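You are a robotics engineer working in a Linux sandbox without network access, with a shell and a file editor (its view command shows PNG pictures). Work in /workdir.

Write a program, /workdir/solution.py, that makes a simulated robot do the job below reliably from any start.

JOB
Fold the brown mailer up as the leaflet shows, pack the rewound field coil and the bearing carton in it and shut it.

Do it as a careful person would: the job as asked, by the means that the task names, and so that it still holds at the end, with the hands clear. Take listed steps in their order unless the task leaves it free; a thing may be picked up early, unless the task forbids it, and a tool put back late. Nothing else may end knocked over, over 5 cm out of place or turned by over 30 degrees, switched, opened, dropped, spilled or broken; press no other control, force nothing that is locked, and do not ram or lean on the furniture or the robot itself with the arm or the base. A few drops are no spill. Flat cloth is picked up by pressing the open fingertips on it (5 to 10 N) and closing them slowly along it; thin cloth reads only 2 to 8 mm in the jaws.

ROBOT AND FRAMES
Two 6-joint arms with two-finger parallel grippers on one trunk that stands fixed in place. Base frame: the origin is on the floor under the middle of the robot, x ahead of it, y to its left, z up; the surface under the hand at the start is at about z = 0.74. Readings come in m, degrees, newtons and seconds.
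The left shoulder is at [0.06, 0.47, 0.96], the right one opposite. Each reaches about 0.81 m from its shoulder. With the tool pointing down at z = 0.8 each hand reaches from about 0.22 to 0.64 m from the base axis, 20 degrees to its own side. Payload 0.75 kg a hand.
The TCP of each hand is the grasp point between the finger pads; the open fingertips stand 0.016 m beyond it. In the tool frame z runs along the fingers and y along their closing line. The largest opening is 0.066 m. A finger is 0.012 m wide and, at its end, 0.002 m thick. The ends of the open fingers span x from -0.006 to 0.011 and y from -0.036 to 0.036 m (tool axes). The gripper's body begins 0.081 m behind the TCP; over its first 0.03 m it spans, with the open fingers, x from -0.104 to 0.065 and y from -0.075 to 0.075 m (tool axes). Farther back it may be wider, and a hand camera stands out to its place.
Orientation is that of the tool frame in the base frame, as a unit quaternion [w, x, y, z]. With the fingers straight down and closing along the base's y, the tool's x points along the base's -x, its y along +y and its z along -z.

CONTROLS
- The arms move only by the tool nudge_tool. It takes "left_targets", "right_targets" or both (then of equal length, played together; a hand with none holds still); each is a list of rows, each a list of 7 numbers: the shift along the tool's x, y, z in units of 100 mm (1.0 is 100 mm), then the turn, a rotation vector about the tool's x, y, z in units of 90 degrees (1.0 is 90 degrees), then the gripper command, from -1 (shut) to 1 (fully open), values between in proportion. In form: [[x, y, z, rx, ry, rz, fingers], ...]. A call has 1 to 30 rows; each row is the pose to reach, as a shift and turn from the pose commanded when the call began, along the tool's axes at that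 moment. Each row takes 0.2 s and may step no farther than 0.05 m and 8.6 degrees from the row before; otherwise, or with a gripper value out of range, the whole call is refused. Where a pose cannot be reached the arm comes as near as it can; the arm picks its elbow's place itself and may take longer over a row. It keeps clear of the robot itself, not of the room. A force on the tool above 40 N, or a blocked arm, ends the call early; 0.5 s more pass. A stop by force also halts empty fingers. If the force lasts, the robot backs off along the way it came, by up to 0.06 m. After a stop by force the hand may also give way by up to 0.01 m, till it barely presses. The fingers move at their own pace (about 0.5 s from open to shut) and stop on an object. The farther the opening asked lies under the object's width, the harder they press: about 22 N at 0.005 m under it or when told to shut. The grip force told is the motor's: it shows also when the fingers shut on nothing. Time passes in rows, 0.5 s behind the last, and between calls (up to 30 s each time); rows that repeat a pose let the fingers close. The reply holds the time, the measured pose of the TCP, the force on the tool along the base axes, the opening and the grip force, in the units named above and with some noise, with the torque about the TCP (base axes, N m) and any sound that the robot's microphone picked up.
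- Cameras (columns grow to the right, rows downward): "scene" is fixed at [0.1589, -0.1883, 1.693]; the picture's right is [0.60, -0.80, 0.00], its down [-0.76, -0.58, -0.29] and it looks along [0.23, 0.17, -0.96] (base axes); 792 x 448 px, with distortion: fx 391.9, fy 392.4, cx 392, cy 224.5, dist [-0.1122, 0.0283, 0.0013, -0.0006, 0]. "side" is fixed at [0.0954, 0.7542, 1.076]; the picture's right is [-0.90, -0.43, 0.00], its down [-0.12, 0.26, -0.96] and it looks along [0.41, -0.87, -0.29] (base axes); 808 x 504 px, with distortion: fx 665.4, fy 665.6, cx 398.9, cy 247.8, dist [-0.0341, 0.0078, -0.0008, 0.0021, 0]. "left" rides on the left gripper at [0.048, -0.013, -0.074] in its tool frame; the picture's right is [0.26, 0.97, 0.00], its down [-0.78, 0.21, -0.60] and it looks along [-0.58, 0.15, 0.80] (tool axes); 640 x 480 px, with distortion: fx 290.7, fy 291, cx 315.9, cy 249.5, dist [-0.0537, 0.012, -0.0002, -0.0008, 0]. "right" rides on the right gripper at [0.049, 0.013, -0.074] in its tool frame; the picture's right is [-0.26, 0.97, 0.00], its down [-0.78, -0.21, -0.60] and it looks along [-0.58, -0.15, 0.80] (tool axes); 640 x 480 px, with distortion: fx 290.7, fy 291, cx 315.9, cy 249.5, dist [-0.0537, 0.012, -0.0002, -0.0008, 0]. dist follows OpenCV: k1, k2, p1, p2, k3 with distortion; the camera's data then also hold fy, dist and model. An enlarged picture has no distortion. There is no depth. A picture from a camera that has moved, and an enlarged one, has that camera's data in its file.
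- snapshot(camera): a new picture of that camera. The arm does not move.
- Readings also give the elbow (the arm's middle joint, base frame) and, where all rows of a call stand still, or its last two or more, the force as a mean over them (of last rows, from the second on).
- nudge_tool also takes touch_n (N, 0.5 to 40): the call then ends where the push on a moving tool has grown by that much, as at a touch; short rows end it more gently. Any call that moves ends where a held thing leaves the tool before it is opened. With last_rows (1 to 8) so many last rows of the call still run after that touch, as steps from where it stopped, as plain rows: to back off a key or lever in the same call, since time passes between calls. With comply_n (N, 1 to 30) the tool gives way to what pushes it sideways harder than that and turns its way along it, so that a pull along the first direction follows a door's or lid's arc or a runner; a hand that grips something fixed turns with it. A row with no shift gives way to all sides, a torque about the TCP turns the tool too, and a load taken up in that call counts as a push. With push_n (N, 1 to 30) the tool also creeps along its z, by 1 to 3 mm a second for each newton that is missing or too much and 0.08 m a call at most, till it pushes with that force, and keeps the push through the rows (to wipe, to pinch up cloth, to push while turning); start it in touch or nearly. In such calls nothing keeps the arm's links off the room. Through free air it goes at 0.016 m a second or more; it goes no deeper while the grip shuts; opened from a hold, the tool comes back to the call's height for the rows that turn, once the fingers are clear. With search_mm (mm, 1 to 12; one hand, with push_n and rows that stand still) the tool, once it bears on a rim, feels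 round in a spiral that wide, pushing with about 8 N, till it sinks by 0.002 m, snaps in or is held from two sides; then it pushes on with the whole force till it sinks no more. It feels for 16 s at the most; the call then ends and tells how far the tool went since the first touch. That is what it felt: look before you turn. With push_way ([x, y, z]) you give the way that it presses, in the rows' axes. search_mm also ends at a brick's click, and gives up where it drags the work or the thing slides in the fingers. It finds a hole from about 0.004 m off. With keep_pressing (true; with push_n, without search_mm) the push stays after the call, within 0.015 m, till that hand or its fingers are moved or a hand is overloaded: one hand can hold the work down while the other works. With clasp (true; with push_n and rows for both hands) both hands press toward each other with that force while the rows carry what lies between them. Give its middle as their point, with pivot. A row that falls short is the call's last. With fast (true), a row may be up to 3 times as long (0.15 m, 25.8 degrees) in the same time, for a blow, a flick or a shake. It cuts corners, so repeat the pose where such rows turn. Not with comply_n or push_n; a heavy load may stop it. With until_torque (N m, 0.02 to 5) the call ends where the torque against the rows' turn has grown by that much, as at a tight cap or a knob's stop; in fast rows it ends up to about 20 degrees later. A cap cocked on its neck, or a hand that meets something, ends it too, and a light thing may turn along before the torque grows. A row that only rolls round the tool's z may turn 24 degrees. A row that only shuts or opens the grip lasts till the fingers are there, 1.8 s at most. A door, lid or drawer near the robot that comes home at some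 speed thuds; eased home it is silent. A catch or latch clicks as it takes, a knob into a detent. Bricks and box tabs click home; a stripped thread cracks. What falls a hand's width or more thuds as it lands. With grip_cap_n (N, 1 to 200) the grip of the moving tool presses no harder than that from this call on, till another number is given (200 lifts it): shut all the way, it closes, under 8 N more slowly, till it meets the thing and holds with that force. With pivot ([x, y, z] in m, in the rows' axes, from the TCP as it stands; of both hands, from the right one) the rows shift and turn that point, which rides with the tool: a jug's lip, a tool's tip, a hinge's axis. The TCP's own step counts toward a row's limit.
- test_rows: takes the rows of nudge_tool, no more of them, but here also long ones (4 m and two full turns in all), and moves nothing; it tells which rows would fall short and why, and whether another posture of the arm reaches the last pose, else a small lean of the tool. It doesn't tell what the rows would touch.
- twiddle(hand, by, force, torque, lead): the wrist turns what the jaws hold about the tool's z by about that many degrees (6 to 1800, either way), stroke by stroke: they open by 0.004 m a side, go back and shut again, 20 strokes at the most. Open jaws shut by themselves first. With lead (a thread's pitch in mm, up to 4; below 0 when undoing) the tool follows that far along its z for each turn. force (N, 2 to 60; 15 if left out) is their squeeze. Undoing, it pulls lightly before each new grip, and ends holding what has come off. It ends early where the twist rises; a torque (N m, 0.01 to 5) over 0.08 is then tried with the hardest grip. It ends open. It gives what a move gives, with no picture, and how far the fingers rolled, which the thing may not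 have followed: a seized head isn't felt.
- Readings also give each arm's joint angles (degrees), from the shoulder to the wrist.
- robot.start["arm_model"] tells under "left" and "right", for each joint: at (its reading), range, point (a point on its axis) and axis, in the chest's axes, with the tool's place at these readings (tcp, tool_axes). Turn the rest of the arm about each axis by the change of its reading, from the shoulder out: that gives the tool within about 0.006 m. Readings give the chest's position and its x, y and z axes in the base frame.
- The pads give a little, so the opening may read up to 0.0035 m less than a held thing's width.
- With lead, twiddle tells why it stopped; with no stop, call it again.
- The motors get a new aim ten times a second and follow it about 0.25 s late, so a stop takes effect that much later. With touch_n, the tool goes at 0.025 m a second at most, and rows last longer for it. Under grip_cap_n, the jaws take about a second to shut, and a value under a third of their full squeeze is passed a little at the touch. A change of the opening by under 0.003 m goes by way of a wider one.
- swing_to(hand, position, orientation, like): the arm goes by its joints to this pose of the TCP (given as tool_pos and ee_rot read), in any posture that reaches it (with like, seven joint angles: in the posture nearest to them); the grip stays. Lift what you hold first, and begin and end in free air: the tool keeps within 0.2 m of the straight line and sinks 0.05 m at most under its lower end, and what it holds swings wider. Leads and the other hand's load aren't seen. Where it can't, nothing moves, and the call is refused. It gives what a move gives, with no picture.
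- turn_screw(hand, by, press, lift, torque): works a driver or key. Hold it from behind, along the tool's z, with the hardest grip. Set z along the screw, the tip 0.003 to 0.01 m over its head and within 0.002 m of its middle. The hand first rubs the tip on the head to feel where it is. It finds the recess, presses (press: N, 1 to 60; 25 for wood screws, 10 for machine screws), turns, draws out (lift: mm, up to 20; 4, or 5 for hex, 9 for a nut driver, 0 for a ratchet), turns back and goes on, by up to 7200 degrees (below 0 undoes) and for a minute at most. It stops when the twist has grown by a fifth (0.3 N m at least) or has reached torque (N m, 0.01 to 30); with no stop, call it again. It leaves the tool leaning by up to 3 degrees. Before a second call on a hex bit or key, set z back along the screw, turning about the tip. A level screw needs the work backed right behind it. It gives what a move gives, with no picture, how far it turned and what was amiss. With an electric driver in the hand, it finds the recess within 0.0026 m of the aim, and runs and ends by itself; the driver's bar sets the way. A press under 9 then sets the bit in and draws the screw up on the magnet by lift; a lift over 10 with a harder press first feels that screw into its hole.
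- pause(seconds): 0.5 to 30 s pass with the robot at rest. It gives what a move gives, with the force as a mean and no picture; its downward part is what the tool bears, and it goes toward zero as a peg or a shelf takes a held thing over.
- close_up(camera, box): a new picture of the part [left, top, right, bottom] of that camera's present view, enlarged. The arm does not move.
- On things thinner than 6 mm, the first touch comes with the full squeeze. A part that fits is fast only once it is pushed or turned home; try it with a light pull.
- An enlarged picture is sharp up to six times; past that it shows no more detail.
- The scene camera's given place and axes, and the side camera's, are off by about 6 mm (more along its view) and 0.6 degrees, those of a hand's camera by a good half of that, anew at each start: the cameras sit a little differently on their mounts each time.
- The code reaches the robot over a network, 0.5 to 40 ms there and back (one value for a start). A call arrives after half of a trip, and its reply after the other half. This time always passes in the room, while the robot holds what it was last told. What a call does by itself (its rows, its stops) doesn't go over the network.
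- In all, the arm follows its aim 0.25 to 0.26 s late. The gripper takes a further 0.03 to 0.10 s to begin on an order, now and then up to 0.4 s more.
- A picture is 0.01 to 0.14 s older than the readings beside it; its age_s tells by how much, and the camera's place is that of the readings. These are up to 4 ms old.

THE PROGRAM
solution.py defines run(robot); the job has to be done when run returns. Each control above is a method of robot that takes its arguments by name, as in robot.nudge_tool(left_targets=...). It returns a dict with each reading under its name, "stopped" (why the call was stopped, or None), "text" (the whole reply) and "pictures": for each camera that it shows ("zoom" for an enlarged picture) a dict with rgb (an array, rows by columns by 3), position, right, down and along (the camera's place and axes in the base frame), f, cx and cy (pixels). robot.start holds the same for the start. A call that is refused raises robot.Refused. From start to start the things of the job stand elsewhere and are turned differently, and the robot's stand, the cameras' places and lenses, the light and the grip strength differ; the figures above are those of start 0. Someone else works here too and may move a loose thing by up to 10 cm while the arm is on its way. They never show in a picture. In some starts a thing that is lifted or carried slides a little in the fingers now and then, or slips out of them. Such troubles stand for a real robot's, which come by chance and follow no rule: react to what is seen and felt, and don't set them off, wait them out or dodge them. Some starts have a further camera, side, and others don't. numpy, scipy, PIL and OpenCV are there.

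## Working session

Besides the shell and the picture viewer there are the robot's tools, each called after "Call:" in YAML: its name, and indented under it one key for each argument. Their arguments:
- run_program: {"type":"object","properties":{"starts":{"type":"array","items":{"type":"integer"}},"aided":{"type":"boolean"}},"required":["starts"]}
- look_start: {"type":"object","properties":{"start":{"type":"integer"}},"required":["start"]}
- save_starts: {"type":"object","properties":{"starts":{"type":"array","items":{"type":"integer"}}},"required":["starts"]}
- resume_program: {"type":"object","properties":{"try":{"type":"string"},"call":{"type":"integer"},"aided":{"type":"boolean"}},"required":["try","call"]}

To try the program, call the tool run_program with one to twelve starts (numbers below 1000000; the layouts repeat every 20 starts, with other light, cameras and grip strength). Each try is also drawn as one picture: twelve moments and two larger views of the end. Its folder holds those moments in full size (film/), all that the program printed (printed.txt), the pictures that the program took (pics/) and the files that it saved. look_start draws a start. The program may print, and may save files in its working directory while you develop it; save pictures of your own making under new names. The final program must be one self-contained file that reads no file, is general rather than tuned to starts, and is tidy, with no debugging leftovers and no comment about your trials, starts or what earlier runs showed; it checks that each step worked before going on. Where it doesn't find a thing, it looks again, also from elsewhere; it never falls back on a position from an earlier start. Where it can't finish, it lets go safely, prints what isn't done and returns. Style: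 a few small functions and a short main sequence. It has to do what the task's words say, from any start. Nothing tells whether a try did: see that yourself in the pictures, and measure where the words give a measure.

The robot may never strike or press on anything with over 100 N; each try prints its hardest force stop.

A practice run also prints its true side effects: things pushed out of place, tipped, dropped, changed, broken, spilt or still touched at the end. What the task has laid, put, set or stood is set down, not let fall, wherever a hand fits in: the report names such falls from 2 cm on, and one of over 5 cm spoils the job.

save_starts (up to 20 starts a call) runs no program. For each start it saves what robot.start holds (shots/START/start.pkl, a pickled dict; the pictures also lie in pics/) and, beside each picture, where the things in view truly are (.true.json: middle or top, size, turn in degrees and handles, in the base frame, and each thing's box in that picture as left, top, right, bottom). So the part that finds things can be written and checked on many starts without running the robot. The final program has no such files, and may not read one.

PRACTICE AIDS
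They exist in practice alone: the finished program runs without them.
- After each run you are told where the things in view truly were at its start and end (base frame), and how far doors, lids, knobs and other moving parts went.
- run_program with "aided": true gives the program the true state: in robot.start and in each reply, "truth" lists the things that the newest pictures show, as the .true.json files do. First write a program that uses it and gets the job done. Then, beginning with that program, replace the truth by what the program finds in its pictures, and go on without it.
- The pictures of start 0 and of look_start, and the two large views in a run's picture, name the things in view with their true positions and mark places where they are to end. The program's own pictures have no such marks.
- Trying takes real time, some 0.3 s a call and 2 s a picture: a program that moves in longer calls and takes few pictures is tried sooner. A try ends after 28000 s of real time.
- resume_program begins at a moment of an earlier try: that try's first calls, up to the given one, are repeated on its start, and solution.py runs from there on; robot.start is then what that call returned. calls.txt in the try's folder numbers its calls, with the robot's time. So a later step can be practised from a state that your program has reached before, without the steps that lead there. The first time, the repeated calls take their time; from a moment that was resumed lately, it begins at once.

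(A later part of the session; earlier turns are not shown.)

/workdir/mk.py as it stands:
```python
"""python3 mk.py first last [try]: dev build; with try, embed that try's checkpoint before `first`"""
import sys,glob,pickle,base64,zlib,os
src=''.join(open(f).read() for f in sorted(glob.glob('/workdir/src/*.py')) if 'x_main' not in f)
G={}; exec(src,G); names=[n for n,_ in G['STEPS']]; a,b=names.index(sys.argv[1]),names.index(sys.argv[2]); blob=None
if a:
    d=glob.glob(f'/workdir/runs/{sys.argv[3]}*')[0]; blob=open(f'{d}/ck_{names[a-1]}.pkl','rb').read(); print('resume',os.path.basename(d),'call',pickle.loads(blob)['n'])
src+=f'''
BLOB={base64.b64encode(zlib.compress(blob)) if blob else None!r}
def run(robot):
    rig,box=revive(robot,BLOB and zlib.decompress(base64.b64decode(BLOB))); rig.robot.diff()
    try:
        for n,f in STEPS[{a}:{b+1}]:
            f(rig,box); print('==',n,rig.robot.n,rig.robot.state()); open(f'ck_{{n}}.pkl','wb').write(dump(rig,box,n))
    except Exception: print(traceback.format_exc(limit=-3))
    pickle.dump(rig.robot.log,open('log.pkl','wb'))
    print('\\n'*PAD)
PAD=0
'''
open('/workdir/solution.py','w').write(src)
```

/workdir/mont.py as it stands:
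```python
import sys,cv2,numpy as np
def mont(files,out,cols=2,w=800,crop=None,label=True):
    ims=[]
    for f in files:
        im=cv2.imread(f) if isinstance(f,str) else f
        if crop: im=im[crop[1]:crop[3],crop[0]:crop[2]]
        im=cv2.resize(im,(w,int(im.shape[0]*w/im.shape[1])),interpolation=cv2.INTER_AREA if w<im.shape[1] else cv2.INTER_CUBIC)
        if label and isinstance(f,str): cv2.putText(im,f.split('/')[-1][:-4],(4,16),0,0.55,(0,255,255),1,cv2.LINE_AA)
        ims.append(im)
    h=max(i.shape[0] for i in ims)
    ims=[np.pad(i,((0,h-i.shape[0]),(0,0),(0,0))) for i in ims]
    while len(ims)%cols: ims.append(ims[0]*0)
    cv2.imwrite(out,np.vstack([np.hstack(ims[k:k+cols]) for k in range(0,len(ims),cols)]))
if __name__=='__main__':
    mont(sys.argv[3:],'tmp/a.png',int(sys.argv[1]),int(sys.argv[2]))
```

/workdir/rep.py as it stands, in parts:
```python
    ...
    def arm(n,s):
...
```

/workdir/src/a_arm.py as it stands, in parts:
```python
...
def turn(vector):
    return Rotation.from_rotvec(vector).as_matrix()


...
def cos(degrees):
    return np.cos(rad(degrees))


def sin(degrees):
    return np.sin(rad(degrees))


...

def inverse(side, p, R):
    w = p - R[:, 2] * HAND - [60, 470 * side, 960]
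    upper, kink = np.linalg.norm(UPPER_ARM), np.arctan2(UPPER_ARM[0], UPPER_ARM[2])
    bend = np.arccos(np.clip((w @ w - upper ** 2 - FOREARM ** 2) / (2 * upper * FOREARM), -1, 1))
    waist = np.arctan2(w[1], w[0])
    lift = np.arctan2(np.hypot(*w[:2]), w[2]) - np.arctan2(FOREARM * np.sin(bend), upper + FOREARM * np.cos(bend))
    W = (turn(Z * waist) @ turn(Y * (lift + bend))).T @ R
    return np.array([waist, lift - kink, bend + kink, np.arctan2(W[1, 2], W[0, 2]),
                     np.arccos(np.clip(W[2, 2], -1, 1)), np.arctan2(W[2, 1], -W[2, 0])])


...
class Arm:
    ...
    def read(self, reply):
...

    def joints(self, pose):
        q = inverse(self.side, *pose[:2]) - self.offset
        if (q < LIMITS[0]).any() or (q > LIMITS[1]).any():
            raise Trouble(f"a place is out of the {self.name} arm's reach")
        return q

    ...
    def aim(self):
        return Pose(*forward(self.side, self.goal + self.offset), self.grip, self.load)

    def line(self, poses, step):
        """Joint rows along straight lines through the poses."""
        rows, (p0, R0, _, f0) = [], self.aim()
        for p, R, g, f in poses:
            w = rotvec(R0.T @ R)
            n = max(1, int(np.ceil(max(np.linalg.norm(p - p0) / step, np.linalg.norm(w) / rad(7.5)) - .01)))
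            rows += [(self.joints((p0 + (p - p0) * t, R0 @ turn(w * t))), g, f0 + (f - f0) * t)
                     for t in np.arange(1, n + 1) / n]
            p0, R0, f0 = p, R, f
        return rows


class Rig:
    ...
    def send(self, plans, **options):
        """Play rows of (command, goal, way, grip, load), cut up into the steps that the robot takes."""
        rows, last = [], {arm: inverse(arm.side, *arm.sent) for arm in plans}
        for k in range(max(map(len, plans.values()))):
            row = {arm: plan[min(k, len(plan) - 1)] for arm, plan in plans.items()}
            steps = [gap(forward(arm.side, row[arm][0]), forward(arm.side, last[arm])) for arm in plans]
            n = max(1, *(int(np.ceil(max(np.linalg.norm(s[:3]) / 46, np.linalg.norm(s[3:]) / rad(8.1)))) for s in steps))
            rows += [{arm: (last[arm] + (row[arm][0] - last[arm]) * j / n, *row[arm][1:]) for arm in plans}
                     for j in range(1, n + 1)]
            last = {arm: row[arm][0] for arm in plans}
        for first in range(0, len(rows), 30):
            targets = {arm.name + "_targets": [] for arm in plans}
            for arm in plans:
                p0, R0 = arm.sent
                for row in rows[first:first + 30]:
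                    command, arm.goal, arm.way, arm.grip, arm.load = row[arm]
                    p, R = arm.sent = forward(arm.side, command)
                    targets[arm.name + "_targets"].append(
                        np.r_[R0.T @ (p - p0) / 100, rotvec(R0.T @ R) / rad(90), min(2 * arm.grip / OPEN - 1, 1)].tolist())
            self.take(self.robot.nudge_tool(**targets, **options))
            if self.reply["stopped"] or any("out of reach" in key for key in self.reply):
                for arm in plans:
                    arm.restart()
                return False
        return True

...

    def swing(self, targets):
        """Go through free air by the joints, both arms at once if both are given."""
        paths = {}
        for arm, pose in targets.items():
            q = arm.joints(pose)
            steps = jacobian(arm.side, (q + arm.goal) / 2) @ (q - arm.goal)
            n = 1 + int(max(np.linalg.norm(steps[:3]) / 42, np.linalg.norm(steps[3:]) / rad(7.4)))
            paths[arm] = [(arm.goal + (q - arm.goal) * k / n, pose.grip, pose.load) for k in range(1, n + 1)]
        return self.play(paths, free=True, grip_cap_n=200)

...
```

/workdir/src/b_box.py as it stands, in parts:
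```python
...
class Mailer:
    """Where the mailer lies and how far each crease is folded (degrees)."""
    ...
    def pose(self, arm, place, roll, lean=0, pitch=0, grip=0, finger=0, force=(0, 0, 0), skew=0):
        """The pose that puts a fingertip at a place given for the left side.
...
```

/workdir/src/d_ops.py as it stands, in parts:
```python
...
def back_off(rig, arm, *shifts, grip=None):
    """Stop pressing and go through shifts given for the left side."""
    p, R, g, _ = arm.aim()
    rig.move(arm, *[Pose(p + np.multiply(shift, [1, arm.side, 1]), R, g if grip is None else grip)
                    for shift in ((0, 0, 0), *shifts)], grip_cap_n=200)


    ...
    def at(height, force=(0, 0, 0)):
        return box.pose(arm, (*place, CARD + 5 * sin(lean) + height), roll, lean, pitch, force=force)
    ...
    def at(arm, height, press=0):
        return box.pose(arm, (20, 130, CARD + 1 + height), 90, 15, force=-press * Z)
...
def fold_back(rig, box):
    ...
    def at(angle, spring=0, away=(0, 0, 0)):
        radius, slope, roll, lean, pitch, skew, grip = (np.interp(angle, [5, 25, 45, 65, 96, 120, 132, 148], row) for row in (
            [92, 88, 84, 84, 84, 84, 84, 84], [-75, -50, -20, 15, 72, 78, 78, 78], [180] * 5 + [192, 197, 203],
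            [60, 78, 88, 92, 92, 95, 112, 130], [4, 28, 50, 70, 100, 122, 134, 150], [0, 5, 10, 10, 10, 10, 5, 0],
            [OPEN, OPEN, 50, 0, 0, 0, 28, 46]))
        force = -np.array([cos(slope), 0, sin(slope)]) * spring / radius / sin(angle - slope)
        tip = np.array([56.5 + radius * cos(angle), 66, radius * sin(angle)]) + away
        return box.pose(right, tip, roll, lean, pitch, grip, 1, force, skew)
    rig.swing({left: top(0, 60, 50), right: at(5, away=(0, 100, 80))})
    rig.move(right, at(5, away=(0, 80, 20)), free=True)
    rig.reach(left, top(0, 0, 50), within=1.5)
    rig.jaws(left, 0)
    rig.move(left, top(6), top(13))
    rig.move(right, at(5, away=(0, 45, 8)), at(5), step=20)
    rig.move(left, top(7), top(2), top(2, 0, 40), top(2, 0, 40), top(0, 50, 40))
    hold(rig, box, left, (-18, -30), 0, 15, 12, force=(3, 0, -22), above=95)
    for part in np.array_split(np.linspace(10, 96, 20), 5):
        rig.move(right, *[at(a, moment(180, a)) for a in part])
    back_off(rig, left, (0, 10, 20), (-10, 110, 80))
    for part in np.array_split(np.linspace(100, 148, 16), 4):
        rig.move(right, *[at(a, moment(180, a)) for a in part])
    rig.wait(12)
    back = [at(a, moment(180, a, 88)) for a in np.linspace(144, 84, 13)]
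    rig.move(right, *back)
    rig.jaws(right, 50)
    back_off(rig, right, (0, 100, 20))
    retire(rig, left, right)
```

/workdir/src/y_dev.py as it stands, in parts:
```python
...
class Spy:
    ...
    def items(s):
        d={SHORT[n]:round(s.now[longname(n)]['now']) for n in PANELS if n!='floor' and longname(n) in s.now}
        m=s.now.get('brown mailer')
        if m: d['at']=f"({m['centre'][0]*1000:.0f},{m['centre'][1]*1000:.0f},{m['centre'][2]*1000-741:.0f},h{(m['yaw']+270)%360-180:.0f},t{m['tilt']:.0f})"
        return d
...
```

```bash
cd /workdir && cat rep.py && cat vis0.py && ls runs start0 start0/pics tmp
```

```text
"""Offline stand-in for the robot, from my own measurements; for checking paths only."""
import mujoco,numpy as np,cv2,sys,pickle,copy
from scipy.spatial.transform import Rotation as Rot
from scipy.spatial import ConvexHull
G={}; exec(open('/workdir/src/a_arm.py').read()+open('/workdir/src/b_box.py').read(),G)
PANELS,forward,inverse=G['PANELS'],G['forward'],G['inverse']
f=lambda a:' '.join(f'{x:.5f}' for x in np.ravel(a))
LONG={'floor':'brown mailer','front':'front wall','back':'back wall','lid':'lid','tuck':'tuck flap','wing':'lid wing','outer':'outer wall','top':'wall top','inner':'inner wall'}
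def longname(n):
    if n=='floor': return 'brown mailer'
    w=n.split(' ',1); return 'brown mailer '+(LONG[n] if len(w)==1 else w[0]+' '+LONG.get(w[1],w[1]))
def xml(P):
    A=[]
    def mesh(n,v): A.append(f'<mesh name="{n}" vertex="{f(np.array(v)/1000)}"/>')
    def box(n,lo,hi,x=''): lo,hi=np.array(lo)/1e3,np.array(hi)/1e3; return f'<geom name="{n}" type="box" pos="{f((lo+hi)/2)}" size="{f(abs(hi-lo)/2)}" {x}/>'
    def panel(n):
        par,pt,ax,o=PANELS[n]; o=np.array(o,float); x=f'class="card" conaffinity="9"'; x1='class="card"'
        if n=='floor':
            g=box(n,[-56.5,-84.4,0],[56.5,84.4,3],x)
            for s in (1,-1):
                g+=box(f'floor{s}',[-56.5,s*89,0],[56.5,s*93.3,3],x1)
                for a,b in ((-56.5,-41.7),(-17.8,17.8),(41.7,56.5)): g+=box(f'floor{s}{a}',[a,s*84.4,0],[b,s*89,3],x1)
            j='<joint type="free" name="floor" armature="1e-4"/>'
        else:
            c=np.r_[pt,1.5]; mesh(n,[(*p,z) for p in o for z in (0,3)]); g=f'<geom name="{n}" type="mesh" mesh="{n}" {x}/>'
            L=np.ptp(o[abs((o-pt)@np.array([abs(ax[1]),abs(ax[0])]))<1e-6]@abs(ax[:2]))/1000; k=P['k']*L
            j=f'<joint name="{n}" pos="{f(c/1000)}" axis="{f(ax)}" stiffness="{k}" damping="{k*0.02}" armature="4e-5" frictionloss="{k*0.014}" range="{P["lim"]} 176" solreflimit=".004 1" solimplimit=".97 .995 .001"/>'
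            if n=='front': g=box(n,[-109.5,-90,0],[-56.5,90,3],x)+box('front l',[-119.5,9,0],[-109.5,90,3],x)+box('front r',[-119.5,-90,0],[-109.5,-9,3],x)
            if 'inner' in n:
                s=np.sign(pt[1])
                for a in (1,-1): g+=box(f'{n} tab{a}',[a*19,s*224.2,0],[a*39,s*226.5,3],x1)
        return f'<body name="{n}">{j}{g}'+''.join(panel(c) for c in PANELS if PANELS[c][0]==n)+'</body>'
    def arm(n,s):
        K=G['STIFFNESS']/1000; db=np.radians([.13,.7,.45,.22,.2,.15]); h=199.8+15.3; out=''
        J=lambda i,ax:f'<joint name="{n}{i}" axis="{ax}" damping="{K[i]*0.09}" armature="{K[i]*0.002}" frictionloss="{K[i]*db[i]}"/><inertial pos="0 0 0.05" mass="0.3" diaginertia=".001 .001 .001"/>'
        g=box(n+'-rail',[-19,-76,h-111],[21,76,h-84],'class="hand"')+box(n+'-cube',[40,-13*s-13,h-100],[65,-13*s+13,h-74],'class="hand"')+box(n+'-motor',[-30,-15,h-150],[20,15,h-111],'class="hand"')+box(n+'-d405',[-104,-22,h-155],[-30,22,h-110],'class="hand"')+box(n+'-wrist',[-30,-30,-25],[30,30,h-150],'class="hand"')
        for k in (1,-1):
            mesh(f'{n}f{k}',[(x,k*y,h-z) for z,xs,ys in ((0,(-2.5,7.5),(0,1.6)),(58,(-23,25),(4,26)),(84,(-16,18),(5,25))) for x in xs for y in ys])
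            g+=f'<body gravcomp="1"><joint name="{n}g{k}" type="slide" axis="0 {k} 0" range="0 0.033" damping="60" armature="0.3"/><inertial pos="0 0 0.15" mass="0.05" diaginertia="1e-4 1e-4 1e-4"/><geom name="{n}-finger{k}" type="mesh" mesh="{n}f{k}" class="hand" friction="{P["mu"]}" contype="{2 if s>0 else 4}" conaffinity="{5 if s>0 else 3}"/></body>'
        g=g.replace('class="hand"/>',f'class="hand" contype="{2 if s>0 else 4}" conaffinity="{5 if s>0 else 3}"/>'); B='<body gravcomp="1"'
        fore=f'<geom name="{n}-forearm" type="capsule" fromto="0 0 0 0 0 .26" size=".03" class="hand" contype="{2 if s>0 else 4}" conaffinity="{5 if s>0 else 3}"/>'
        return f'{B} pos=".06 {.47*s} .96">{J(0,"0 0 1")}{B}>{J(1,"0 1 0")}{B} pos=".05955 0 .3">{J(2,"0 1 0")}{fore}{B} pos="0 0 .3">{J(3,"0 0 1")}{B}>{J(4,"0 1 0")}{B}>{J(5,"0 0 1")}{g}'+'</body>'*6
    W=panel('floor')+arm('left',1)+arm('right',-1)+box('table',[P['edge'],-450,700],[900,700,740],'contype="8" conaffinity="6"')+box('slab',[-200,-600,835],[160,600,875])
    W+=f'<geom name="leaflet" type="box" pos="{P["leaf"]/1000+0.065} 0 0.86" size=".002 .2 .135" euler="0 28 0"/>'
    for n,sz,m,p in (('rewound field coil',(31,23,8.5),.12,P['coil']),('bearing carton',(25,25,8.5),.07,P['carton'])):
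        W+=f'<body name="{n}" pos="{p[0]/1000} {p[1]/1000} .7486" euler="0 0 {p[2]}"><freejoint/><geom name="{n}" type="box" size="{f(np.array(sz)/1000)}" mass="{m}" conaffinity="9" rgba=".2 .3 .8 1"/></body>'
    act=''.join(f'<position name="{n}{i}" joint="{n}{i}" kp="{G["STIFFNESS"][i]/1000}"/>' for n in('left','right') for i in range(6))+''.join(f'<position joint="{n}g1" kp="17000" forcerange="-44 44"/>' for n in('left','right'))
    eq=''.join(f'<joint joint1="{n}g1" joint2="{n}g-1" solref=".004 1" solimp=".99 .999 .001"/>' for n in('left','right'))
    return f'''<mujoco><option timestep="0.002" cone="elliptic" impratio="10" integrator="implicitfast" noslip_iterations="{P['noslip']}"><flag multiccd="enable"/></option>
<default><geom friction="{P['mc']}" solref=".004 1" solimp=".97 .995 .001" rgba=".7 .7 .6 1"/><default class="card"><geom density="{P['rho']}" rgba=".8 .6 .4 1"/></default><default class="hand"><geom mass="0" rgba=".3 .3 .3 1"/></default></default>
<asset>{"".join(A)}</asset><worldbody>{W}</worldbody><actuator>{act}</actuator><equality>{eq}</equality>
<contact>{"".join(f'<exclude body1="{s} outer" body2="{s} inner"/>' for s in("left","right"))}</contact></mujoco>'''
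class Robot:
    class Refused(Exception): pass
    def __init__(s,**kw):
        P=s.P=dict(dict(k=4.4,lim=-1,rho=165,mu=1.1,mc=0.5,noslip=4,x=335,y=30,a=0,edge=170,leaf=660,coil=(470,-260,20),carton=(350,-290,40)),**kw)
        s.m=m=mujoco.MjModel.from_xml_string(xml(P)); s.d=d=mujoco.MjData(m)
        d.qpos[:7]=[P['x']/1000,P['y']/1000,.7401,np.cos(np.radians(P['a']/2)),0,0,np.sin(np.radians(P['a']/2))]
        s.cmd={}; s.jq={}
        for i,(n,sd,p) in enumerate((('left',1,[337,104,1040]),('right',-1,[368,-263,975]))):
            s.cmd[n]=(np.array(p,float),np.diag([-1.,1,-1])); q=inverse(sd,*s.cmd[n]); s.jq[n]=[m.joint(f'{n}{k}').qposadr[0] for k in range(6)]
            d.qpos[s.jq[n]]=q; d.ctrl[6*i:6*i+6]=q; d.ctrl[12+i]=.033
            for k in (1,-1): d.joint(f'{n}g{k}').qpos=.033
        s.aim=d.ctrl.copy(); s.hq=[m.joint(n).qposadr[0] for n in PANELS if n!='floor']; s.rest=np.zeros(len(s.hq)); s.seen={}; s.shots=[]; s.q4=180; s.film=None
        for n,v in P.get('set',{}).items():
            for i,k in enumerate([k for k in PANELS if k!='floor']):
                if k.endswith(n): d.joint(k).qpos=s.rest[i]=np.radians(v)
        m.qpos_spring[s.hq]=s.rest
        s.step(.1); s.start=s.reply()
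    def step(s,T,to=None):
        m,d=s.m,s.d; a0=s.aim.copy(); n=int(round(T/.02))
        for k in range(n):
            if to is not None: s.aim=a0+(to-a0)*(k+1)/n; s.aim[12:]=to[12:]
            d.ctrl[:12]+=(s.aim[:12]-d.ctrl[:12])*.2; d.ctrl[12:]+=np.clip(s.aim[12:]-d.ctrl[12:],-.0014,.0014)
            mujoco.mj_step(m,d,10); th=d.qpos[s.hq]; y=np.radians(13); r=s.rest
            r=np.maximum(r,.57*(th-y)); t=.668*(th-y); r=np.where(t>r,r+(t-r)*.02/8,r)
            el=y+.75*abs(r); r=np.where(r-th>np.where(th<r*.5,y,y+.3*abs(r)),r-.02*np.maximum(r-th-y,0),r)
            s.rest=r; m.qpos_spring[s.hq]=r
            for c in range(d.ncon if k%3==2 else 0):
                g=[m.geom(i).name for i in d.contact[c].geom]
                if any('-' in x and x[:2] in('le','ri') and 'tab' not in x[-6:] for x in g) or 'leaflet' in g:
                    F=np.zeros(6); mujoco.mj_contactForce(m,d,c,F); key=' / '.join(sorted(x if x[:5]!='floor' else 'floor' for x in g)); s.seen[key]=max(s.seen.get(key,0),F[0])
        s.q4=min(s.q4,*np.degrees(d.ctrl[[4,10]]))
    def reply(s):
        d=s.d; r=dict(stopped=None,t=round(d.time,1),pictures={})
        for n,sd in (('left',1),('right',-1)):
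            q=d.qpos[s.jq[n]]; p,R=forward(sd,q)
            r.update({n+'_tool_pos':p/1000,n+'_ee_rot':np.roll(Rot.from_matrix(R).as_quat(),1),n+'_joint angles':np.insert(np.degrees(q)*[-sd,1,1,-sd,1,-sd],2,0),n+'_opening':2*d.joint(n+'g1').qpos[0],n+'_contact_force':[0,0,0],n+'_grip_force':0})
        T=[]
        for n,(par,pt,ax,o) in PANELS.items():
            b=d.body(n); R=b.xmat.reshape(3,3); o=np.array(o); T.append(dict(name=longname(n),centre=b.xpos+R@np.r_[(o.min(0)+o.max(0))/2,1.5]/1000,yaw=np.degrees(np.arctan2(R[1,0],R[0,0]))-90,tilt=np.degrees(np.arccos(min(1,R[2,2]))),now=0 if n=='floor' else np.degrees(d.joint(n).qpos[0])))
        for n in ('rewound field coil','bearing carton'):
            b=d.body(n); T.append(dict(name=n,centre=b.xpos.copy(),yaw=np.degrees(np.arctan2(b.xmat[3],b.xmat[0]))))
        r['truth']=T; return r
    def nudge_tool(s,left_targets=None,right_targets=None,grip_cap_n=None,**kw):
        base=dict(s.cmd); rows=dict(left=left_targets,right=right_targets)
        for k in range(len(left_targets or right_targets)):
            to=s.aim.copy()
            for i,(n,sd) in enumerate((('left',1),('right',-1))):
                if not rows[n]: continue
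                r=np.array(rows[n][k]); p,R=base[n]; new=(p+R@r[:3]*100,R@Rot.from_rotvec(r[3:6]*np.pi/2).as_matrix()); e=G['gap'](new,s.cmd[n])
                if np.linalg.norm(e[:3])>50 or np.linalg.norm(e[3:])>np.radians(8.6): raise s.Refused('step')
                s.cmd[n]=new; to[6*i:6*i+6]=inverse(sd,*new); to[12+i]=(r[6]+1)*.0165-(.0012 if r[6]<-.99 else 0)
                if grip_cap_n: s.m.actuator_forcerange[12+i]=[-2*min(22,grip_cap_n),44]
            s.step(.2,to)
            if s.film is not None and k%s.film==0: s.shot()
        s.step(.5); return s.reply()
    def pause(s,seconds): s.step(seconds); return s.reply()
    def snapshot(s,camera): return dict(s.reply(),pictures={camera:None})
    def save(s): return pickle.dumps((s.d,s.cmd,s.aim,s.rest,s.m.actuator_forcerange.copy()))
    def load(s,b): s.d,s.cmd,s.aim,s.rest,s.m.actuator_forcerange[:]=pickle.loads(b); s.m.qpos_spring[s.hq]=s.rest; s.start=s.reply()
    def shot(s,tag='',views=((200,25),),size=420,span=.42):
        m,d=s.m,s.d; ims=[]; c=d.body('floor').xpos+[0,0,.08]
        for az,el in getattr(s,'views',views):
            V=(G['about'](G['Z'],az)@G['about'](G['Y'],-el))[:,[1,2,0]]; im=np.full((size,size,3),235,'u1'); zb=np.full((size,size),-9.)
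                if m.geom(g).name in('table','slab','leaflet') or m.geom_type[g]==3: continue
                v=m.mesh_vert[m.mesh_vertadr[m.geom_dataid[g]]:][:m.mesh_vertnum[m.geom_dataid[g]]] if m.geom_type[g]==7 else np.array([(a,b,e) for a in(-1,1) for b in(-1,1) for e in(-1,1)])*m.geom_size[g]
                v=(v@d.geom_xmat[g].reshape(3,3).T+d.geom_xpos[g]-c)@V*size/getattr(s,'span',span)*[1,-1,1]+[size/2,size/2,0]; H=ConvexHull(v)
                for t,e in zip(H.simplices,H.equations):
                    if e[2]<.02: continue
                    I=np.round(v[t,:2]).astype('i4'); lo=np.clip(I.min(0),0,size-1); hi=np.clip(I.max(0),0,size-1); k=np.zeros((hi-lo+1)[::-1],'u1'); cv2.fillConvexPoly(k,I-lo,1); y,x=np.nonzero(k); y=y+lo[1]; x=x+lo[0]; z=np.clip(-(e[0]*x+e[1]*y+e[3])/e[2],v[t,2].min(),v[t,2].max())/1000; ok=z>zb[y,x]
                    zb[y[ok],x[ok]]=z[ok]; im[y[ok],x[ok]]=m.geom_rgba[g,2::-1]*255*(.62+.38*(e[:3]@[.45,-.75,.48]))
            cv2.putText(im,f'{d.time:.1f} {tag}',(4,14),0,.45,(0,0,160),1); ims.append(im)
        s.shots+=ims
import numpy as np, cv2
from scipy.spatial.transform import Rotation as Rot
from scipy.ndimage import map_coordinates
HALF=[(286.5,0),(286.5,57),(284.9,65),(280.4,71.5),(274,76),(266,77.5),(229,77.5),(229,82.7),(222.5,82.7),(203.5,136),(169,136),(153,125),(138,112),(128.5,99.5),(124.5,90),(123,82.7),(119.6,82.7),(119.6,90.5),(118,90.5),(116,116.7),(101,142),(63.5,142),(59.6,139),(59.6,92),(58,96),(58,157),(54,157),(54,163),(51,224.2),(40,224.2),(39,226.5),(19,226.5),(18,224.2),(0,224.2)]
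FRONT=[(-u,v) for u,v in HALF[17:-1]][::-1]+[(-119.6,11),(-114,9.6),(-110,5.6),(-108.6,0)]
def outline():
    h=HALF+FRONT; P=np.array(h+[(u,-v) for u,v in h[::-1][1:-1]],float)
    L=[P]
    for a in (1,-1):
        for b in (1,-1):
            s=np.array([(17.8,84.4),(17.8,89),(41.7,89),(41.7,84.4)])*[a,b]
            L.append(s if a*b>0 else s[::-1])
    pts=[];nor=[]
    for P in L:
        for a,b in zip(P,np.roll(P,-1,0)):
            d=np.linalg.norm(b-a)
            if d<6: continue
            n=max(1,int((d-3)/4)); t=(b-a)/d
            for k in range(n): pts.append(a+t*(1.5+(d-3)*(k+.5)/n)); nor.append([t[1],-t[0]])
    return np.c_[pts,np.full(len(pts),3.)]/1000,np.c_[nor,np.zeros(len(pts))]
def project(c,X):
    x=X[...,0]/X[...,2]; y=X[...,1]/X[...,2]
    if 'dist' in c:
        k1,k2,p1,p2,k3=c['dist']; r=np.minimum(x*x+y*y,3); f=1+k1*r+k2*r*r+k3*r**3
        x,y=x*f+2*p1*x*y+p2*(r+2*x*x),y*f+p1*(r+2*y*y)+2*p2*x*y
    return np.stack([x*c['f']+c['cx'],y*c.get('fy',c['f'])+c['cy']],-1)
def cam(c): 
    R=np.stack([c['right'],c['down'],c['along']],1); u,_,v=np.linalg.svd(R); return np.array(c['position']),u@v
def feat(c):
    im=c['rgb'].astype('f4'); s=im.sum(2)
    dark=cv2.dilate(cv2.morphologyEx((s<0.45*np.percentile(s,80)).astype('u1'),cv2.MORPH_OPEN,np.ones((5,5))),np.ones((7,7)))
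    f=(im[...,0]-im[...,1])/(cv2.GaussianBlur(cv2.dilate(s,np.ones((5,5))),(0,0),3)+20)
    return cv2.GaussianBlur(f,(0,0),0.7),dark
def fit(c,R,t,draw=None):
    """R,t: blank in camera frame"""
    f,dark=feat(c); P,N=outline(); H,W=f.shape
    R0,t0=R.copy(),t.copy()
    for rng,wid in ((30,6),(30,6),(20,4),(12,3),(8,2),(5,1),(3,1),(3,1),(2.5,1)):
        X=P@R.T+t; ok=X[:,2]>0.03; x=project(c,X); tn=project(c,(P+np.cross([0,0,1],N)*1e-3)@R.T+t)-x
        n=np.stack([tn[:,1],-tn[:,0]],1); n/=np.linalg.norm(n,axis=1)[:,None]; n*=np.sign(((project(c,(P+N*1e-3)@R.T+t)-x)*n).sum(1))[:,None]
        ok&=(x[:,0]>3)&(x[:,0]<W-4)&(x[:,1]>3)&(x[:,1]<H-4)
        d=np.arange(-rng,rng+.1,.5); S=x[:,None]+n[:,None]*d[None,:,None]
        smp=lambda im,S,o=1: map_coordinates(im,[S[...,1],S[...,0]],order=o,mode='nearest')
        g=cv2.GaussianBlur(f,(0,0),wid/2) if wid>1 else f
        G=smp(g,S-n[:,None]*wid)-smp(g,S+n[:,None]*wid); D=(smp(dark,S+n[:,None]*wid,0)>0)|(smp(dark,S,0)>0); G[D]=0
        k=np.argmax(G*np.exp(-0.5*(d/rng)**2),1); i=np.arange(len(k)); m=G[i,k]; ok&=(m>0.012)&(k>0)&(k<len(d)-1)
        k=np.clip(k,1,len(d)-2); a,b=G[i,k-1],G[i,k+1]; ok&=(a>0)&(b>0)&(smp(dark,x,0)==0); off=d[k]+.5*np.clip(.5*(a-b)/(a+b-2*m-1e-9),-1,1)
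        tg=x+n*off[:,None]
        for it in range(6):
            X=P[ok]@R.T+t; x0=project(c,X); e=((tg[ok]-x0)*n[ok]).sum(1)
            J=np.stack([((project(c,X+dd*1e-5)-x0)*n[ok]).sum(1)/1e-5 for dd in [np.cross(v,X) for v in np.eye(3)]+list(np.eye(3))],1)
            w=1/(1+(e/(rng/6))**2)**2; pr=np.diag([1/0.07**2]*3+[1/0.008**2]*3)*(rng/3)**2
            cur=np.r_[Rot.from_matrix(R@R0.T).as_rotvec(),t-R@R0.T@t0]
            A=J.T@(J*w[:,None]); s=np.linalg.solve(A+pr,J.T@(w*e)-pr@cur); dR=Rot.from_rotvec(s[:3]).as_matrix(); R=dR@R; t=dR@t+s[3:]
    if draw:
        im=cv2.resize(c['rgb'][...,::-1],None,fx=2,fy=2)
        for p,o in zip(project(c,P@R.T+t),ok):
            if abs(p).max()<1e4: cv2.circle(im,(int(p[0]*2+1),int(p[1]*2+1)),2,(0,255,0) if o else (0,0,255),-1)
        cv2.imwrite(draw,im)
    return R,t,(np.abs(e)<1).sum(),np.median(np.abs(e)),np.linalg.inv(A+pr)*0.25,(P[ok],N[ok],e,X[:,2])
runs:
002_start0
003_start0
004_start0
005_start0
006_start0
007_start0
008_start0
009_start0
010_start0
011_start0
012_start0
013_start0
014_start0
015_start0
016_start0
017_start0
018_start0
019_start0
020_start0
021_start0
022_start0
023_start0
024_start0

start0:
pics

start0/pics:
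000_left.json
000_left.png
000_right.json
000_right.png
000_scene.json
000_scene.png
000_side.json
000_side.png

tmp:
a.png
b.png
cal.py
cal2.py
ck_a_back.pkl
ck_a_drag.pkl
ck_a_drag2.pkl
ck_a_front.pkl
ck_a_front2.pkl
ck_a_roll.pkl
ck_a_warm.pkl
d_ops.bak
db.py
dbg.py
fing.py
fit0.png
fit1.png
fit10.png
fit11.png
fit12.png
fit13.png
fit14.png
fit15.png
fit16.png
fit17.png
fit18.png
fit19.png
fit2.png
fit20.png
fit21.png
fit22.png
fit23.png
fit24.png
fit25.png
fit26.png
fit27.png
fit28.png
fit29.png
fit3.png
fit30.png
fit31.png
fit32.png
fit33.png
fit34.png
fit35.png
fit36.png
fit37.png
fit38.png
fit39.png
fit4.png
fit40.png
fit41.png
fit42.png
fit43.png
fit5.png
fit6.png
fit7.png
fit8.png
fit9.png
geo.py
kin.py
lay.py
m0.png
m12.png
m18.png
m6.png
pnp.pkl
pnp.py
q.py
stiff.py
t1.py
tab.py
```

View /workdir/start0/pics/000_scene.png

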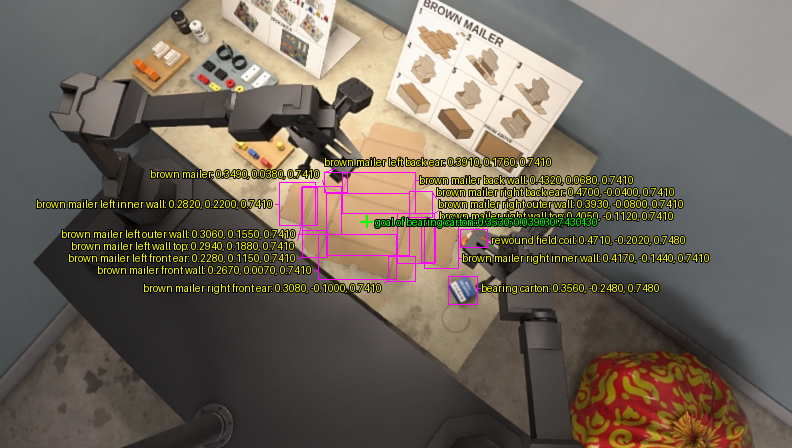

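```bash
cd /workdir && python3 - <<'E'
import re
s=open('src/a_arm.py').read()
s=s.replace('''def inverse(side, p, R):
''','''def inverse(side, p, R, near):
    """The joint angles for a pose; of the wrist's two postures, the one nearer to `near`."""
''')
s=s.replace('''    return np.array([waist, lift - kink, bend + kink, np.arctan2(W[1, 2], W[0, 2]),
                     np.arccos(np.clip(W[2, 2], -1, 1)), np.arctan2(W[2, 1], -W[2, 0])])
''','''    postures = [np.array([waist, lift - kink, bend + kink, np.arctan2(s * W[1, 2], s * W[0, 2]),
                          s * np.arccos(np.clip(W[2, 2], -1, 1)), np.arctan2(s * W[2, 1], -s * W[2, 0])]) for s in (1, -1)]
    return min(postures, key=lambda q: abs(q - near).sum())
''')
s=s.replace('''    def joints(self, pose):
        q = inverse(self.side, *pose[:2]) - self.offset''','''    def joints(self, pose, near):
        q = inverse(self.side, *pose[:2], near) - self.offset''')
s=s.replace('''            rows += [(self.joints((p0 + (p - p0) * t, R0 @ turn(w * t))), g, f0 + (f - f0) * t)
                     for t in np.arange(1, n + 1) / n]
''','''            for t in np.arange(1, n + 1) / n:
                q = self.joints((p0 + (p - p0) * t, R0 @ turn(w * t)), q)
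                rows.append((q, g, f0 + (f - f0) * t))
''').replace("rows, (p0, R0, _, f0) = [], self.aim()","rows, q, (p0, R0, _, f0) = [], self.goal, self.aim()")
s=s.replace("inverse(arm.side, *arm.sent) for","inverse(arm.side, *arm.sent, arm.goal) for")
s=s.replace('''    def swing(self, targets):
        """Go through free air by the joints, both arms at once if both are given."""''','''    def swing(self, targets, flipped=()):
        """Go through free air by the joints, both arms at once if both are given. The arms named
        in `flipped` end with the wrist bent upward."""''')
s=s.replace("            q = arm.joints(pose)\n","            q = arm.joints(pose, np.array([0, 0, 0, 0, -99 if arm in flipped else 99, 0]) * [1, 1, 1, 1, 1, 1])\n")
s=s.replace("return min(postures, key=lambda q: abs(q - near).sum())","return min(postures, key=lambda q: np.linalg.norm(q - near))")
s=s.replace("np.array([0, 0, 0, 0, -99 if arm in flipped else 99, 0]) * [1, 1, 1, 1, 1, 1]","np.eye(6)[4] * (-999 if arm in flipped else 999)")
open('src/a_arm.py','w').write(s)
s=open('rep.py').read()
s=s.replace("q=inverse(sd,*s.cmd[n])","q=inverse(sd,*s.cmd[n],np.eye(6)[4]*999)").replace("to[6*i:6*i+6]=inverse(sd,*new)","to[6*i:6*i+6]=inverse(sd,*new,s.aim[6*i:6*i+6])").replace("s.q4=min(s.q4,*np.degrees(d.ctrl[[4,10]]))","s.q4=min(s.q4,*abs(np.degrees(d.ctrl[[4,10]])))")
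open('rep.py','w').write(s)
s=open('src/y_dev.py').read()
open('src/y_dev.py','w').write(s)
E
cat > tmp/q.py <<'E'
import numpy as np
G={}; exec(open('/workdir/src/a_arm.py').read()+open('/workdir/src/b_box.py').read(),G); globals().update({k:v for k,v in G.items() if k[0]!='_'})
class A: side=1
def q(place,roll,lean,pitch,x=335,y=40,skew=0,s=1):
    b=Mailer((x,y,740),0); p=b.pose(A,place,roll,lean,pitch,skew=skew); return np.round(np.degrees(inverse(1,*p[:2],np.eye(6)[4]*999*s))).astype(int)
E
cd tmp && python3 - <<'E'
from q import *
for a,r,roll,lean,pitch,sk in zip([5,25,45,65,96,120,132,148],[92,88,84,84,84,84,84,84],[180]*8,[60,78,88,92,92,95,112,130],[4,28,50,70,100,122,134,150],[0,5,10,10,10,10,5,0]):
    P=(56.5+r*cos(a),66,r*sin(a)); print(a,q(P,roll,lean,pitch,y=-40,skew=sk),q(P,roll,lean,pitch,y=-40,skew=sk,s=-1), q(P,roll,lean,pitch,y=40,skew=sk,s=-1))
E
```

```text
5 [-32  57  79 -91  46  42] [ -32   57   79   89  -46 -138] [ -23   52   91   90  -52 -129]
25 [ -30   59   83 -107   61   81] [-30  59  83  73 -61 -99] [-21  55  93  78 -68 -94]
45 [ -30   58   84 -104   68  102] [-30  58  84  76 -68 -78] [-20  54  94  82 -74 -73]
65 [ -31   53   91 -106   68  125] [-31  53  91  74 -68 -55] [-22  49 101  80 -74 -50]
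96 [ -36   45  106 -118   65  165] [-36  45 106  62 -65 -15] [-25  42 116  70 -71 -11]
120 [ -39   44  113 -125   65 -166] [-39  44 113  55 -65  14] [-28  41 123  64 -72  18]
132 [ -38   44  106 -102   61 -168] [-38  44 106  78 -61  12] [-27  41 116  84 -67  18]
148 [ -40   42  100  -80   54 -174] [-40  42 100 100 -54   6] [-31  37 112 102 -57  16]
```

```bash
cd /workdir && python3 - <<'E'
s=open('src/d_ops.py').read()
s=s.replace("[180] * 5 + [192, 197, 203]","[180] * 8").replace("right: at(5, away=(0, 100, 80))})","right: at(5, away=(0, 100, 80))}, [right])")
open('src/d_ops.py','w').write(s)
E
python3 sim.py front2 front2 v=0 "set={'front':11}" | tail -3; python3 sim.py back back film=3 "views=((250,20),)" span=.5 rng=-44,-8 | cut -c1-260
```

```text
== front2 44s q4>28 F=83 lfe=-1 rfe=-1 at=(331,35,1,h1,t0) 
    floor / R-f1 23.9; floor / R-f-1 26.0; front l / L-f-1 476.6; front / L-f-1 553.3
22 t58 L30 tip(-64,-51,111.4) e(-1.4,-0.7,0.3) op50.0 R30 tip(146,-149,116.3) e(-0.4,0.0,-0.3) op66.0 | 
23 t58 L1 tip(-64,-51,111.4) e(-1.4,-0.7,0.3) op50.0 R1 tip(146,-149,116.3) e(-0.5,0.0,-0.3) op66.0 | 
24 t60 R3 tip(146,-129,56.4) e(-0.4,0.2,-0.1) op66.0 | 
25 t61 L3 tip(-62,-51,52.2) e(0.9,-0.8,1.0) op50.0 | 
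26 t62 L2 tip(-62,-50,51.7) e(0.7,-0.3,0.6) op50.0 | 
27 t62 L1 tip(-62,-50,51.5) e(0.6,-0.2,0.4) op2.7 | at=(331,36,1,h1,t0)
28 t63 L2 tip(-51,-33,114.0) e(1.0,1.5,-0.8) op2.7 | B=1 L=1 lw=1 at=(334,44,47,h0,t12)
29 t65 R5 tip(145,-49,36.4) e(-0.7,0.4,-0.1) op66.0 | at=(333,44,47,h0,t13)
30 t66 L6 tip(-62,-50,101.0) e(0.5,0.4,-0.1) op40.0 | T=1 lo=1 li=1 rw=2 at=(333,37,10,h3,t8)
31 t70 L14 tip(-18,-30,99.6) e(0.2,-0.1,0.3) op-1.0 | 
32 t71 L4 tip(-18,-30,11.6) e(0.2,-0.2,0.3) op-1.0 | B=0
33 t72 L4 tip(-17,-30,4.1) e(1.3,-0.1,-0.2) op-1.1 | B=12 L=4 T=0 lo=0 rw=11 at=(334,37,1,h3,t0)
34 t74 R5 tip(122,-57,63.8) e(-0.9,1.4,-0.4) op66.2 | B=26 L=2 li=0 rw=10
35 t75 R4 tip(101,-63,74.3) e(0.2,1.1,-0.2) op53.2 | B=44 L=3 lw=0 rw=2
36 t76 R4 tip(92,-66,75.1) e(-0.9,0.3,-0.2) op13.8 | B=63 L=5 rw=1
37 t78 R4 tip(75,-67,79.7) e(1.1,-0.6,-2.3) op2.6 | B=79 L=4
38 t79 R4 tip(51,-68,79.9) e(3.4,-1.5,-3.5) op2.6 | B=97 at=(334,37,0,h3,t0)
39 t81 L6 tip(-26,80,84.2) e(0.1,0.0,-0.1) op-1.0 | at=(333,37,0,h3,t0)
40 t82 R4 tip(37,-69,78.1) e(8.3,-2.9,-1.0) op2.7 | F=82 B=102 L=11 rfe=0 at=(329,36,0,h2,t0)
41 t83 R4 tip(31,-70,75.9) e(21.0,-3.8,6.3) op7.2 | B=103 L=13 T=-1 lfe=0 at=(327,35,0,h2,t0)
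42 t85 R4 tip(21,-74,67.1) e(32.3,-1.5,17.5) op33.4 | L=12 at=(324,37,0,h2,t0)
43 t86 R4 tip(16,-79,51.8) e(38.2,0.8,21.6) op47.9 | B=110 L=2 at=(322,38,0,h2,t0)
44 t98 | B=112 L=-1 at=(321,39,0,h2,t0)
45 t102 R16 tip(40,-58,78.3) e(-24.4,8.4,-5.0) op3.3 | B=76 L=13 T=0 lw=4 at=(296,38,8,h12,t8)
46 t102 R1 tip(66,-67,83.2) e(1.0,-1.0,-0.3) op50.0 | B=72 L=10 lw=-1 rbe=1 at=(291,29,9,h18,t9)
47 t104 R4 tip(64,-167,103.4) e(0.5,-0.6,-0.1) op50.0 | 
48 t108 L22 tip(23,237,144.1) e(-0.7,0.2,-0.6) op66.0 R22 tip(15,-268,144.6) e(0.0,-0.2,-0.1) op66.0 | B=63 L=1 at=(286,86,1,h22,t0)
== back 57s q4>0 F=82 B=63 L=1 lw=-1 rbe=1 rw=1 at=(286,86,1,h22,t0) 
    front / L-f1 13.0; front r / L-f1 7.0; front / L-f-1 12.5; front r / L-f-1 7.3; R wing / R-f-1 9.8; floor / L-f-1 20.2; floor / L-f1 8.5; lid / R-f-1 26.6; lid / R-f1 15.1; L-rail / tuck 1.7; L wing / L-f-1 5.1; R back ear / R-f1 13.3; back / R-f1 21.3; L 
```

View /workdir/tmp/a.png

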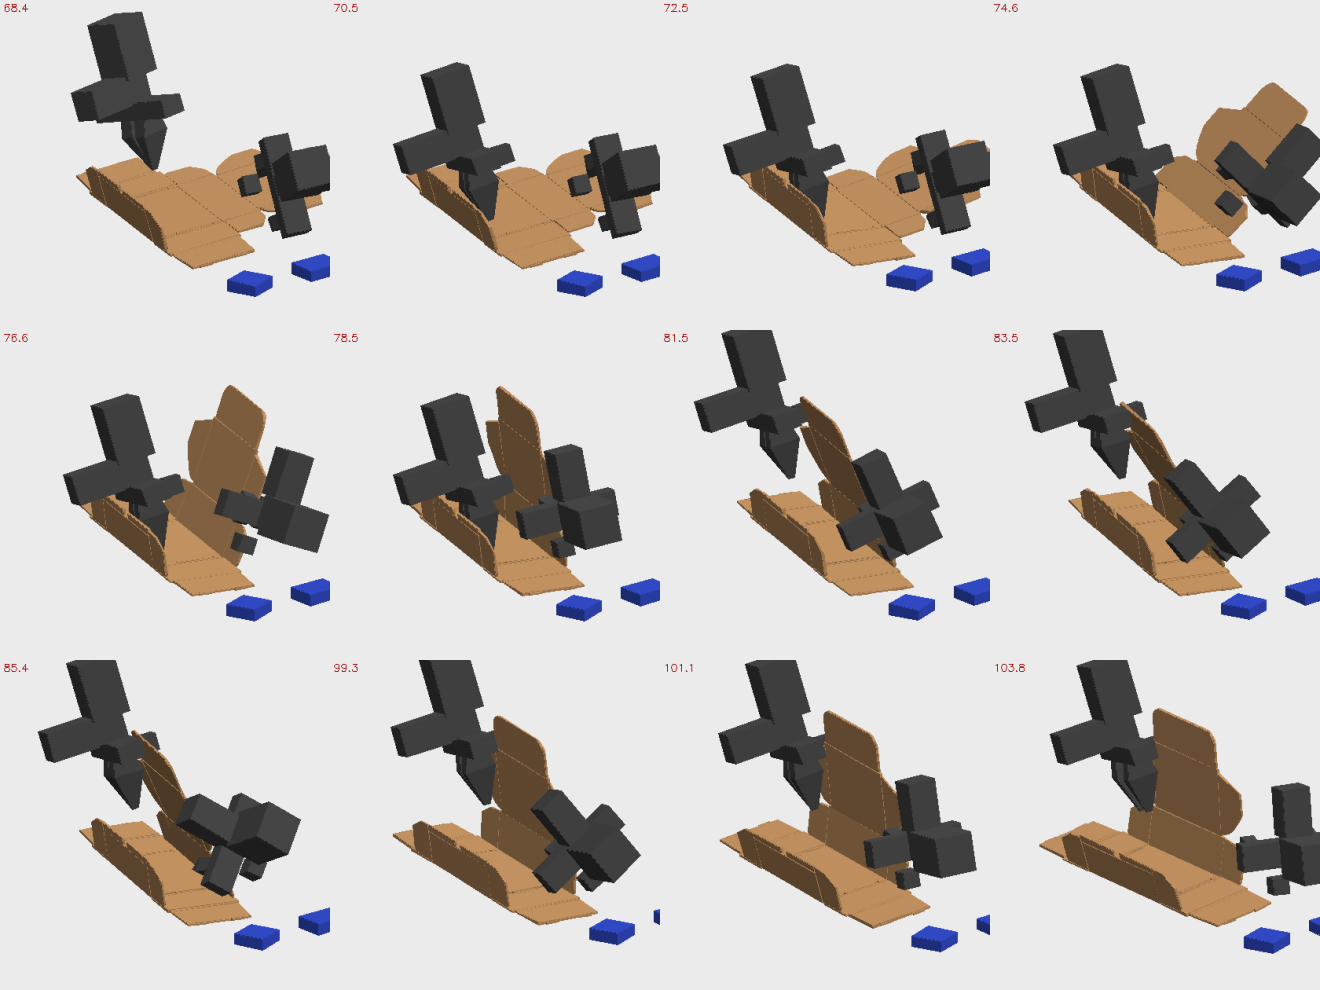

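```bash
cd /workdir && python3 - <<'E'
s=open('src/d_ops.py').read()
s=s.replace("    back_off(rig, left, (0, 10, 20), (-10, 110, 80))\n","    back_off(rig, left, (0, 10, 20), (-10, 110, 80), (-10, 200, 110))\n")
open('src/d_ops.py','w').write(s)
E
python3 sim.py back back film=3 "views=((270,10),)" span=.5 rng=-30,-8 | tail -14 | cut -c1-700
```

```text
37 t78 R4 tip(75,-67,79.7) e(1.1,-0.6,-2.3) op2.6 | B=79 L=4
38 t79 R4 tip(51,-68,79.9) e(3.4,-1.5,-3.5) op2.6 | B=97 at=(334,37,0,h3,t0)
39 t81 L9 tip(-25,170,114.0) e(-0.2,-0.2,-0.3) op-1.0 | L=3 at=(333,37,0,h3,t0)
40 t83 R4 tip(38,-69,78.0) e(8.8,-3.2,-1.1) op2.6 | B=102 L=10 at=(330,36,0,h3,t0)
41 t84 R4 tip(22,-70,72.3) e(12.4,-3.5,2.8) op7.0 | F=82 B=111 L=14 at=(329,36,0,h2,t0)
42 t85 R4 tip(-2,-76,54.1) e(10.8,-3.3,5.1) op32.9 | B=124 L=17 rfe=0 at=(328,36,0,h2,t0)
43 t86 R4 tip(-19,-83,37.4) e(4.9,-2.1,7.9) op47.2 | B=136 L=20 lfe=0 lbe=-1 rbe=-1 at=(323,38,0,h1,t0)
44 t98 | L=22 at=(308,47,1,h-4,t0)
45 t102 R16 tip(64,-67,82.0) e(-1.1,-0.6,-1.5) op2.7 | B=79 L=6 lbe=0 rbe=1 rw=0 at=(326,41,5,h4,t4)
46 t103 R1 tip(65,-66,83.4) e(0.2,-0.3,-0.1) op50.0 | at=(325,40,0,h4,t0)
47 t104 R4 tip(64,-167,103.4) e(0.5,-0.6,-0.1) op50.0 | 
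48 t109 L22 tip(23,237,144.1) e(-0.7,0.2,-0.6) op66.0 R22 tip(15,-268,144.6) e(0.0,-0.2,-0.1) op66.0 | at=(325,40,1,h4,t0)
== back 58s q4>0 F=82 B=79 L=6 rbe=1 at=(325,40,1,h4,t0) 
    front / L-f1 13.0; front r / L-f1 7.0; front / L-f-1 12.5; front r / L-f-1 7.3; R wing / R-f-1 4.5; floor / L-f-1 20.2; floor / L-f1 8.5; lid / R-f-1 26.0; lid / R-f1 19.3; R back ear / R-f1 7.5; R wing / R-f1 20.9
```

View /workdir/tmp/a.png

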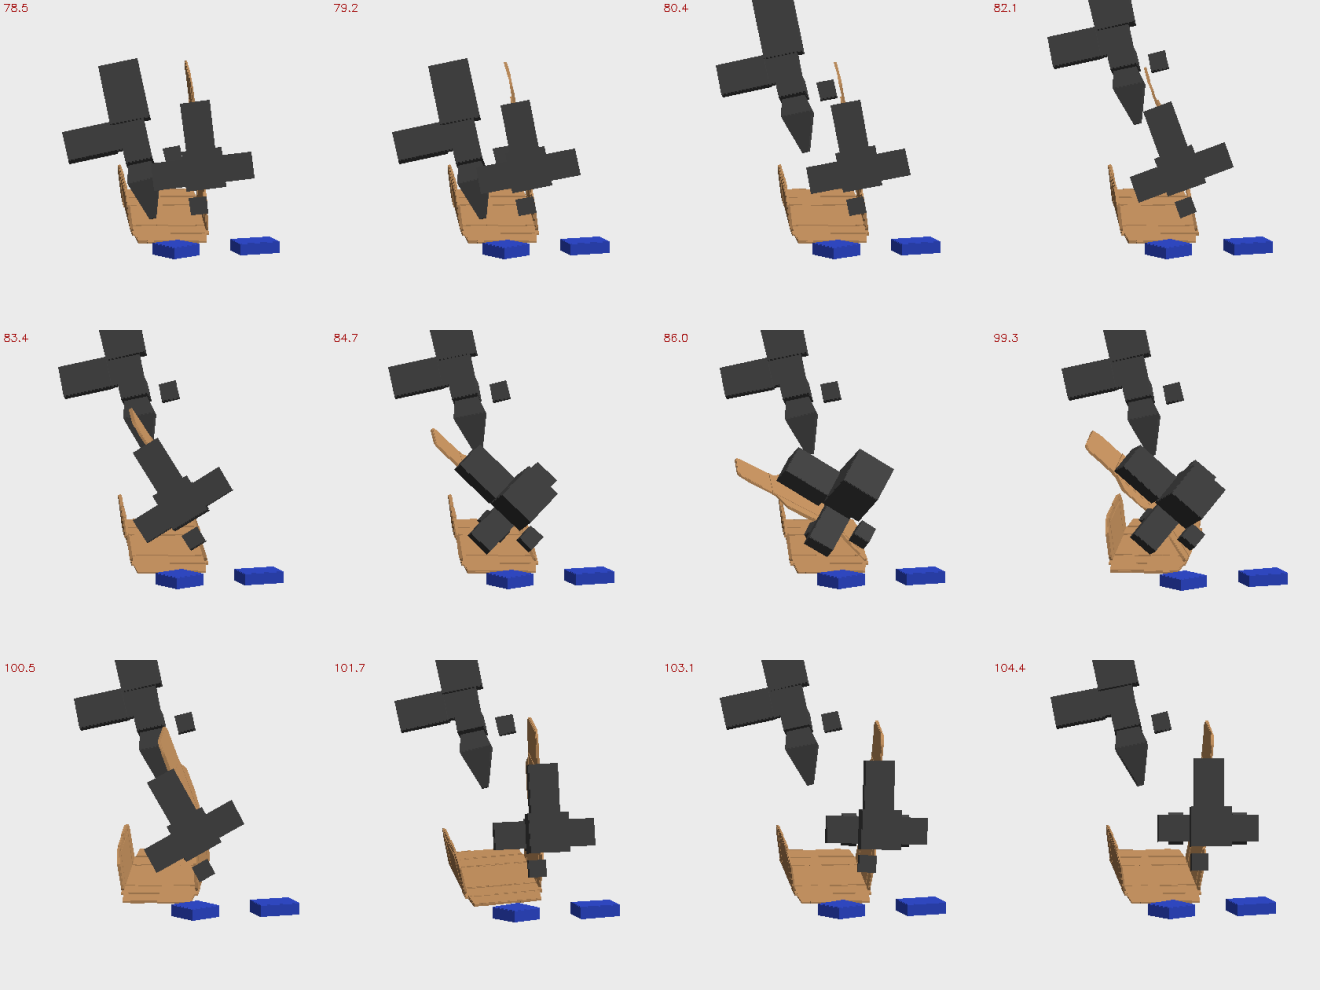

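```bash
cd /workdir && python3 mk.py warm back
```

```text
(no output)
```

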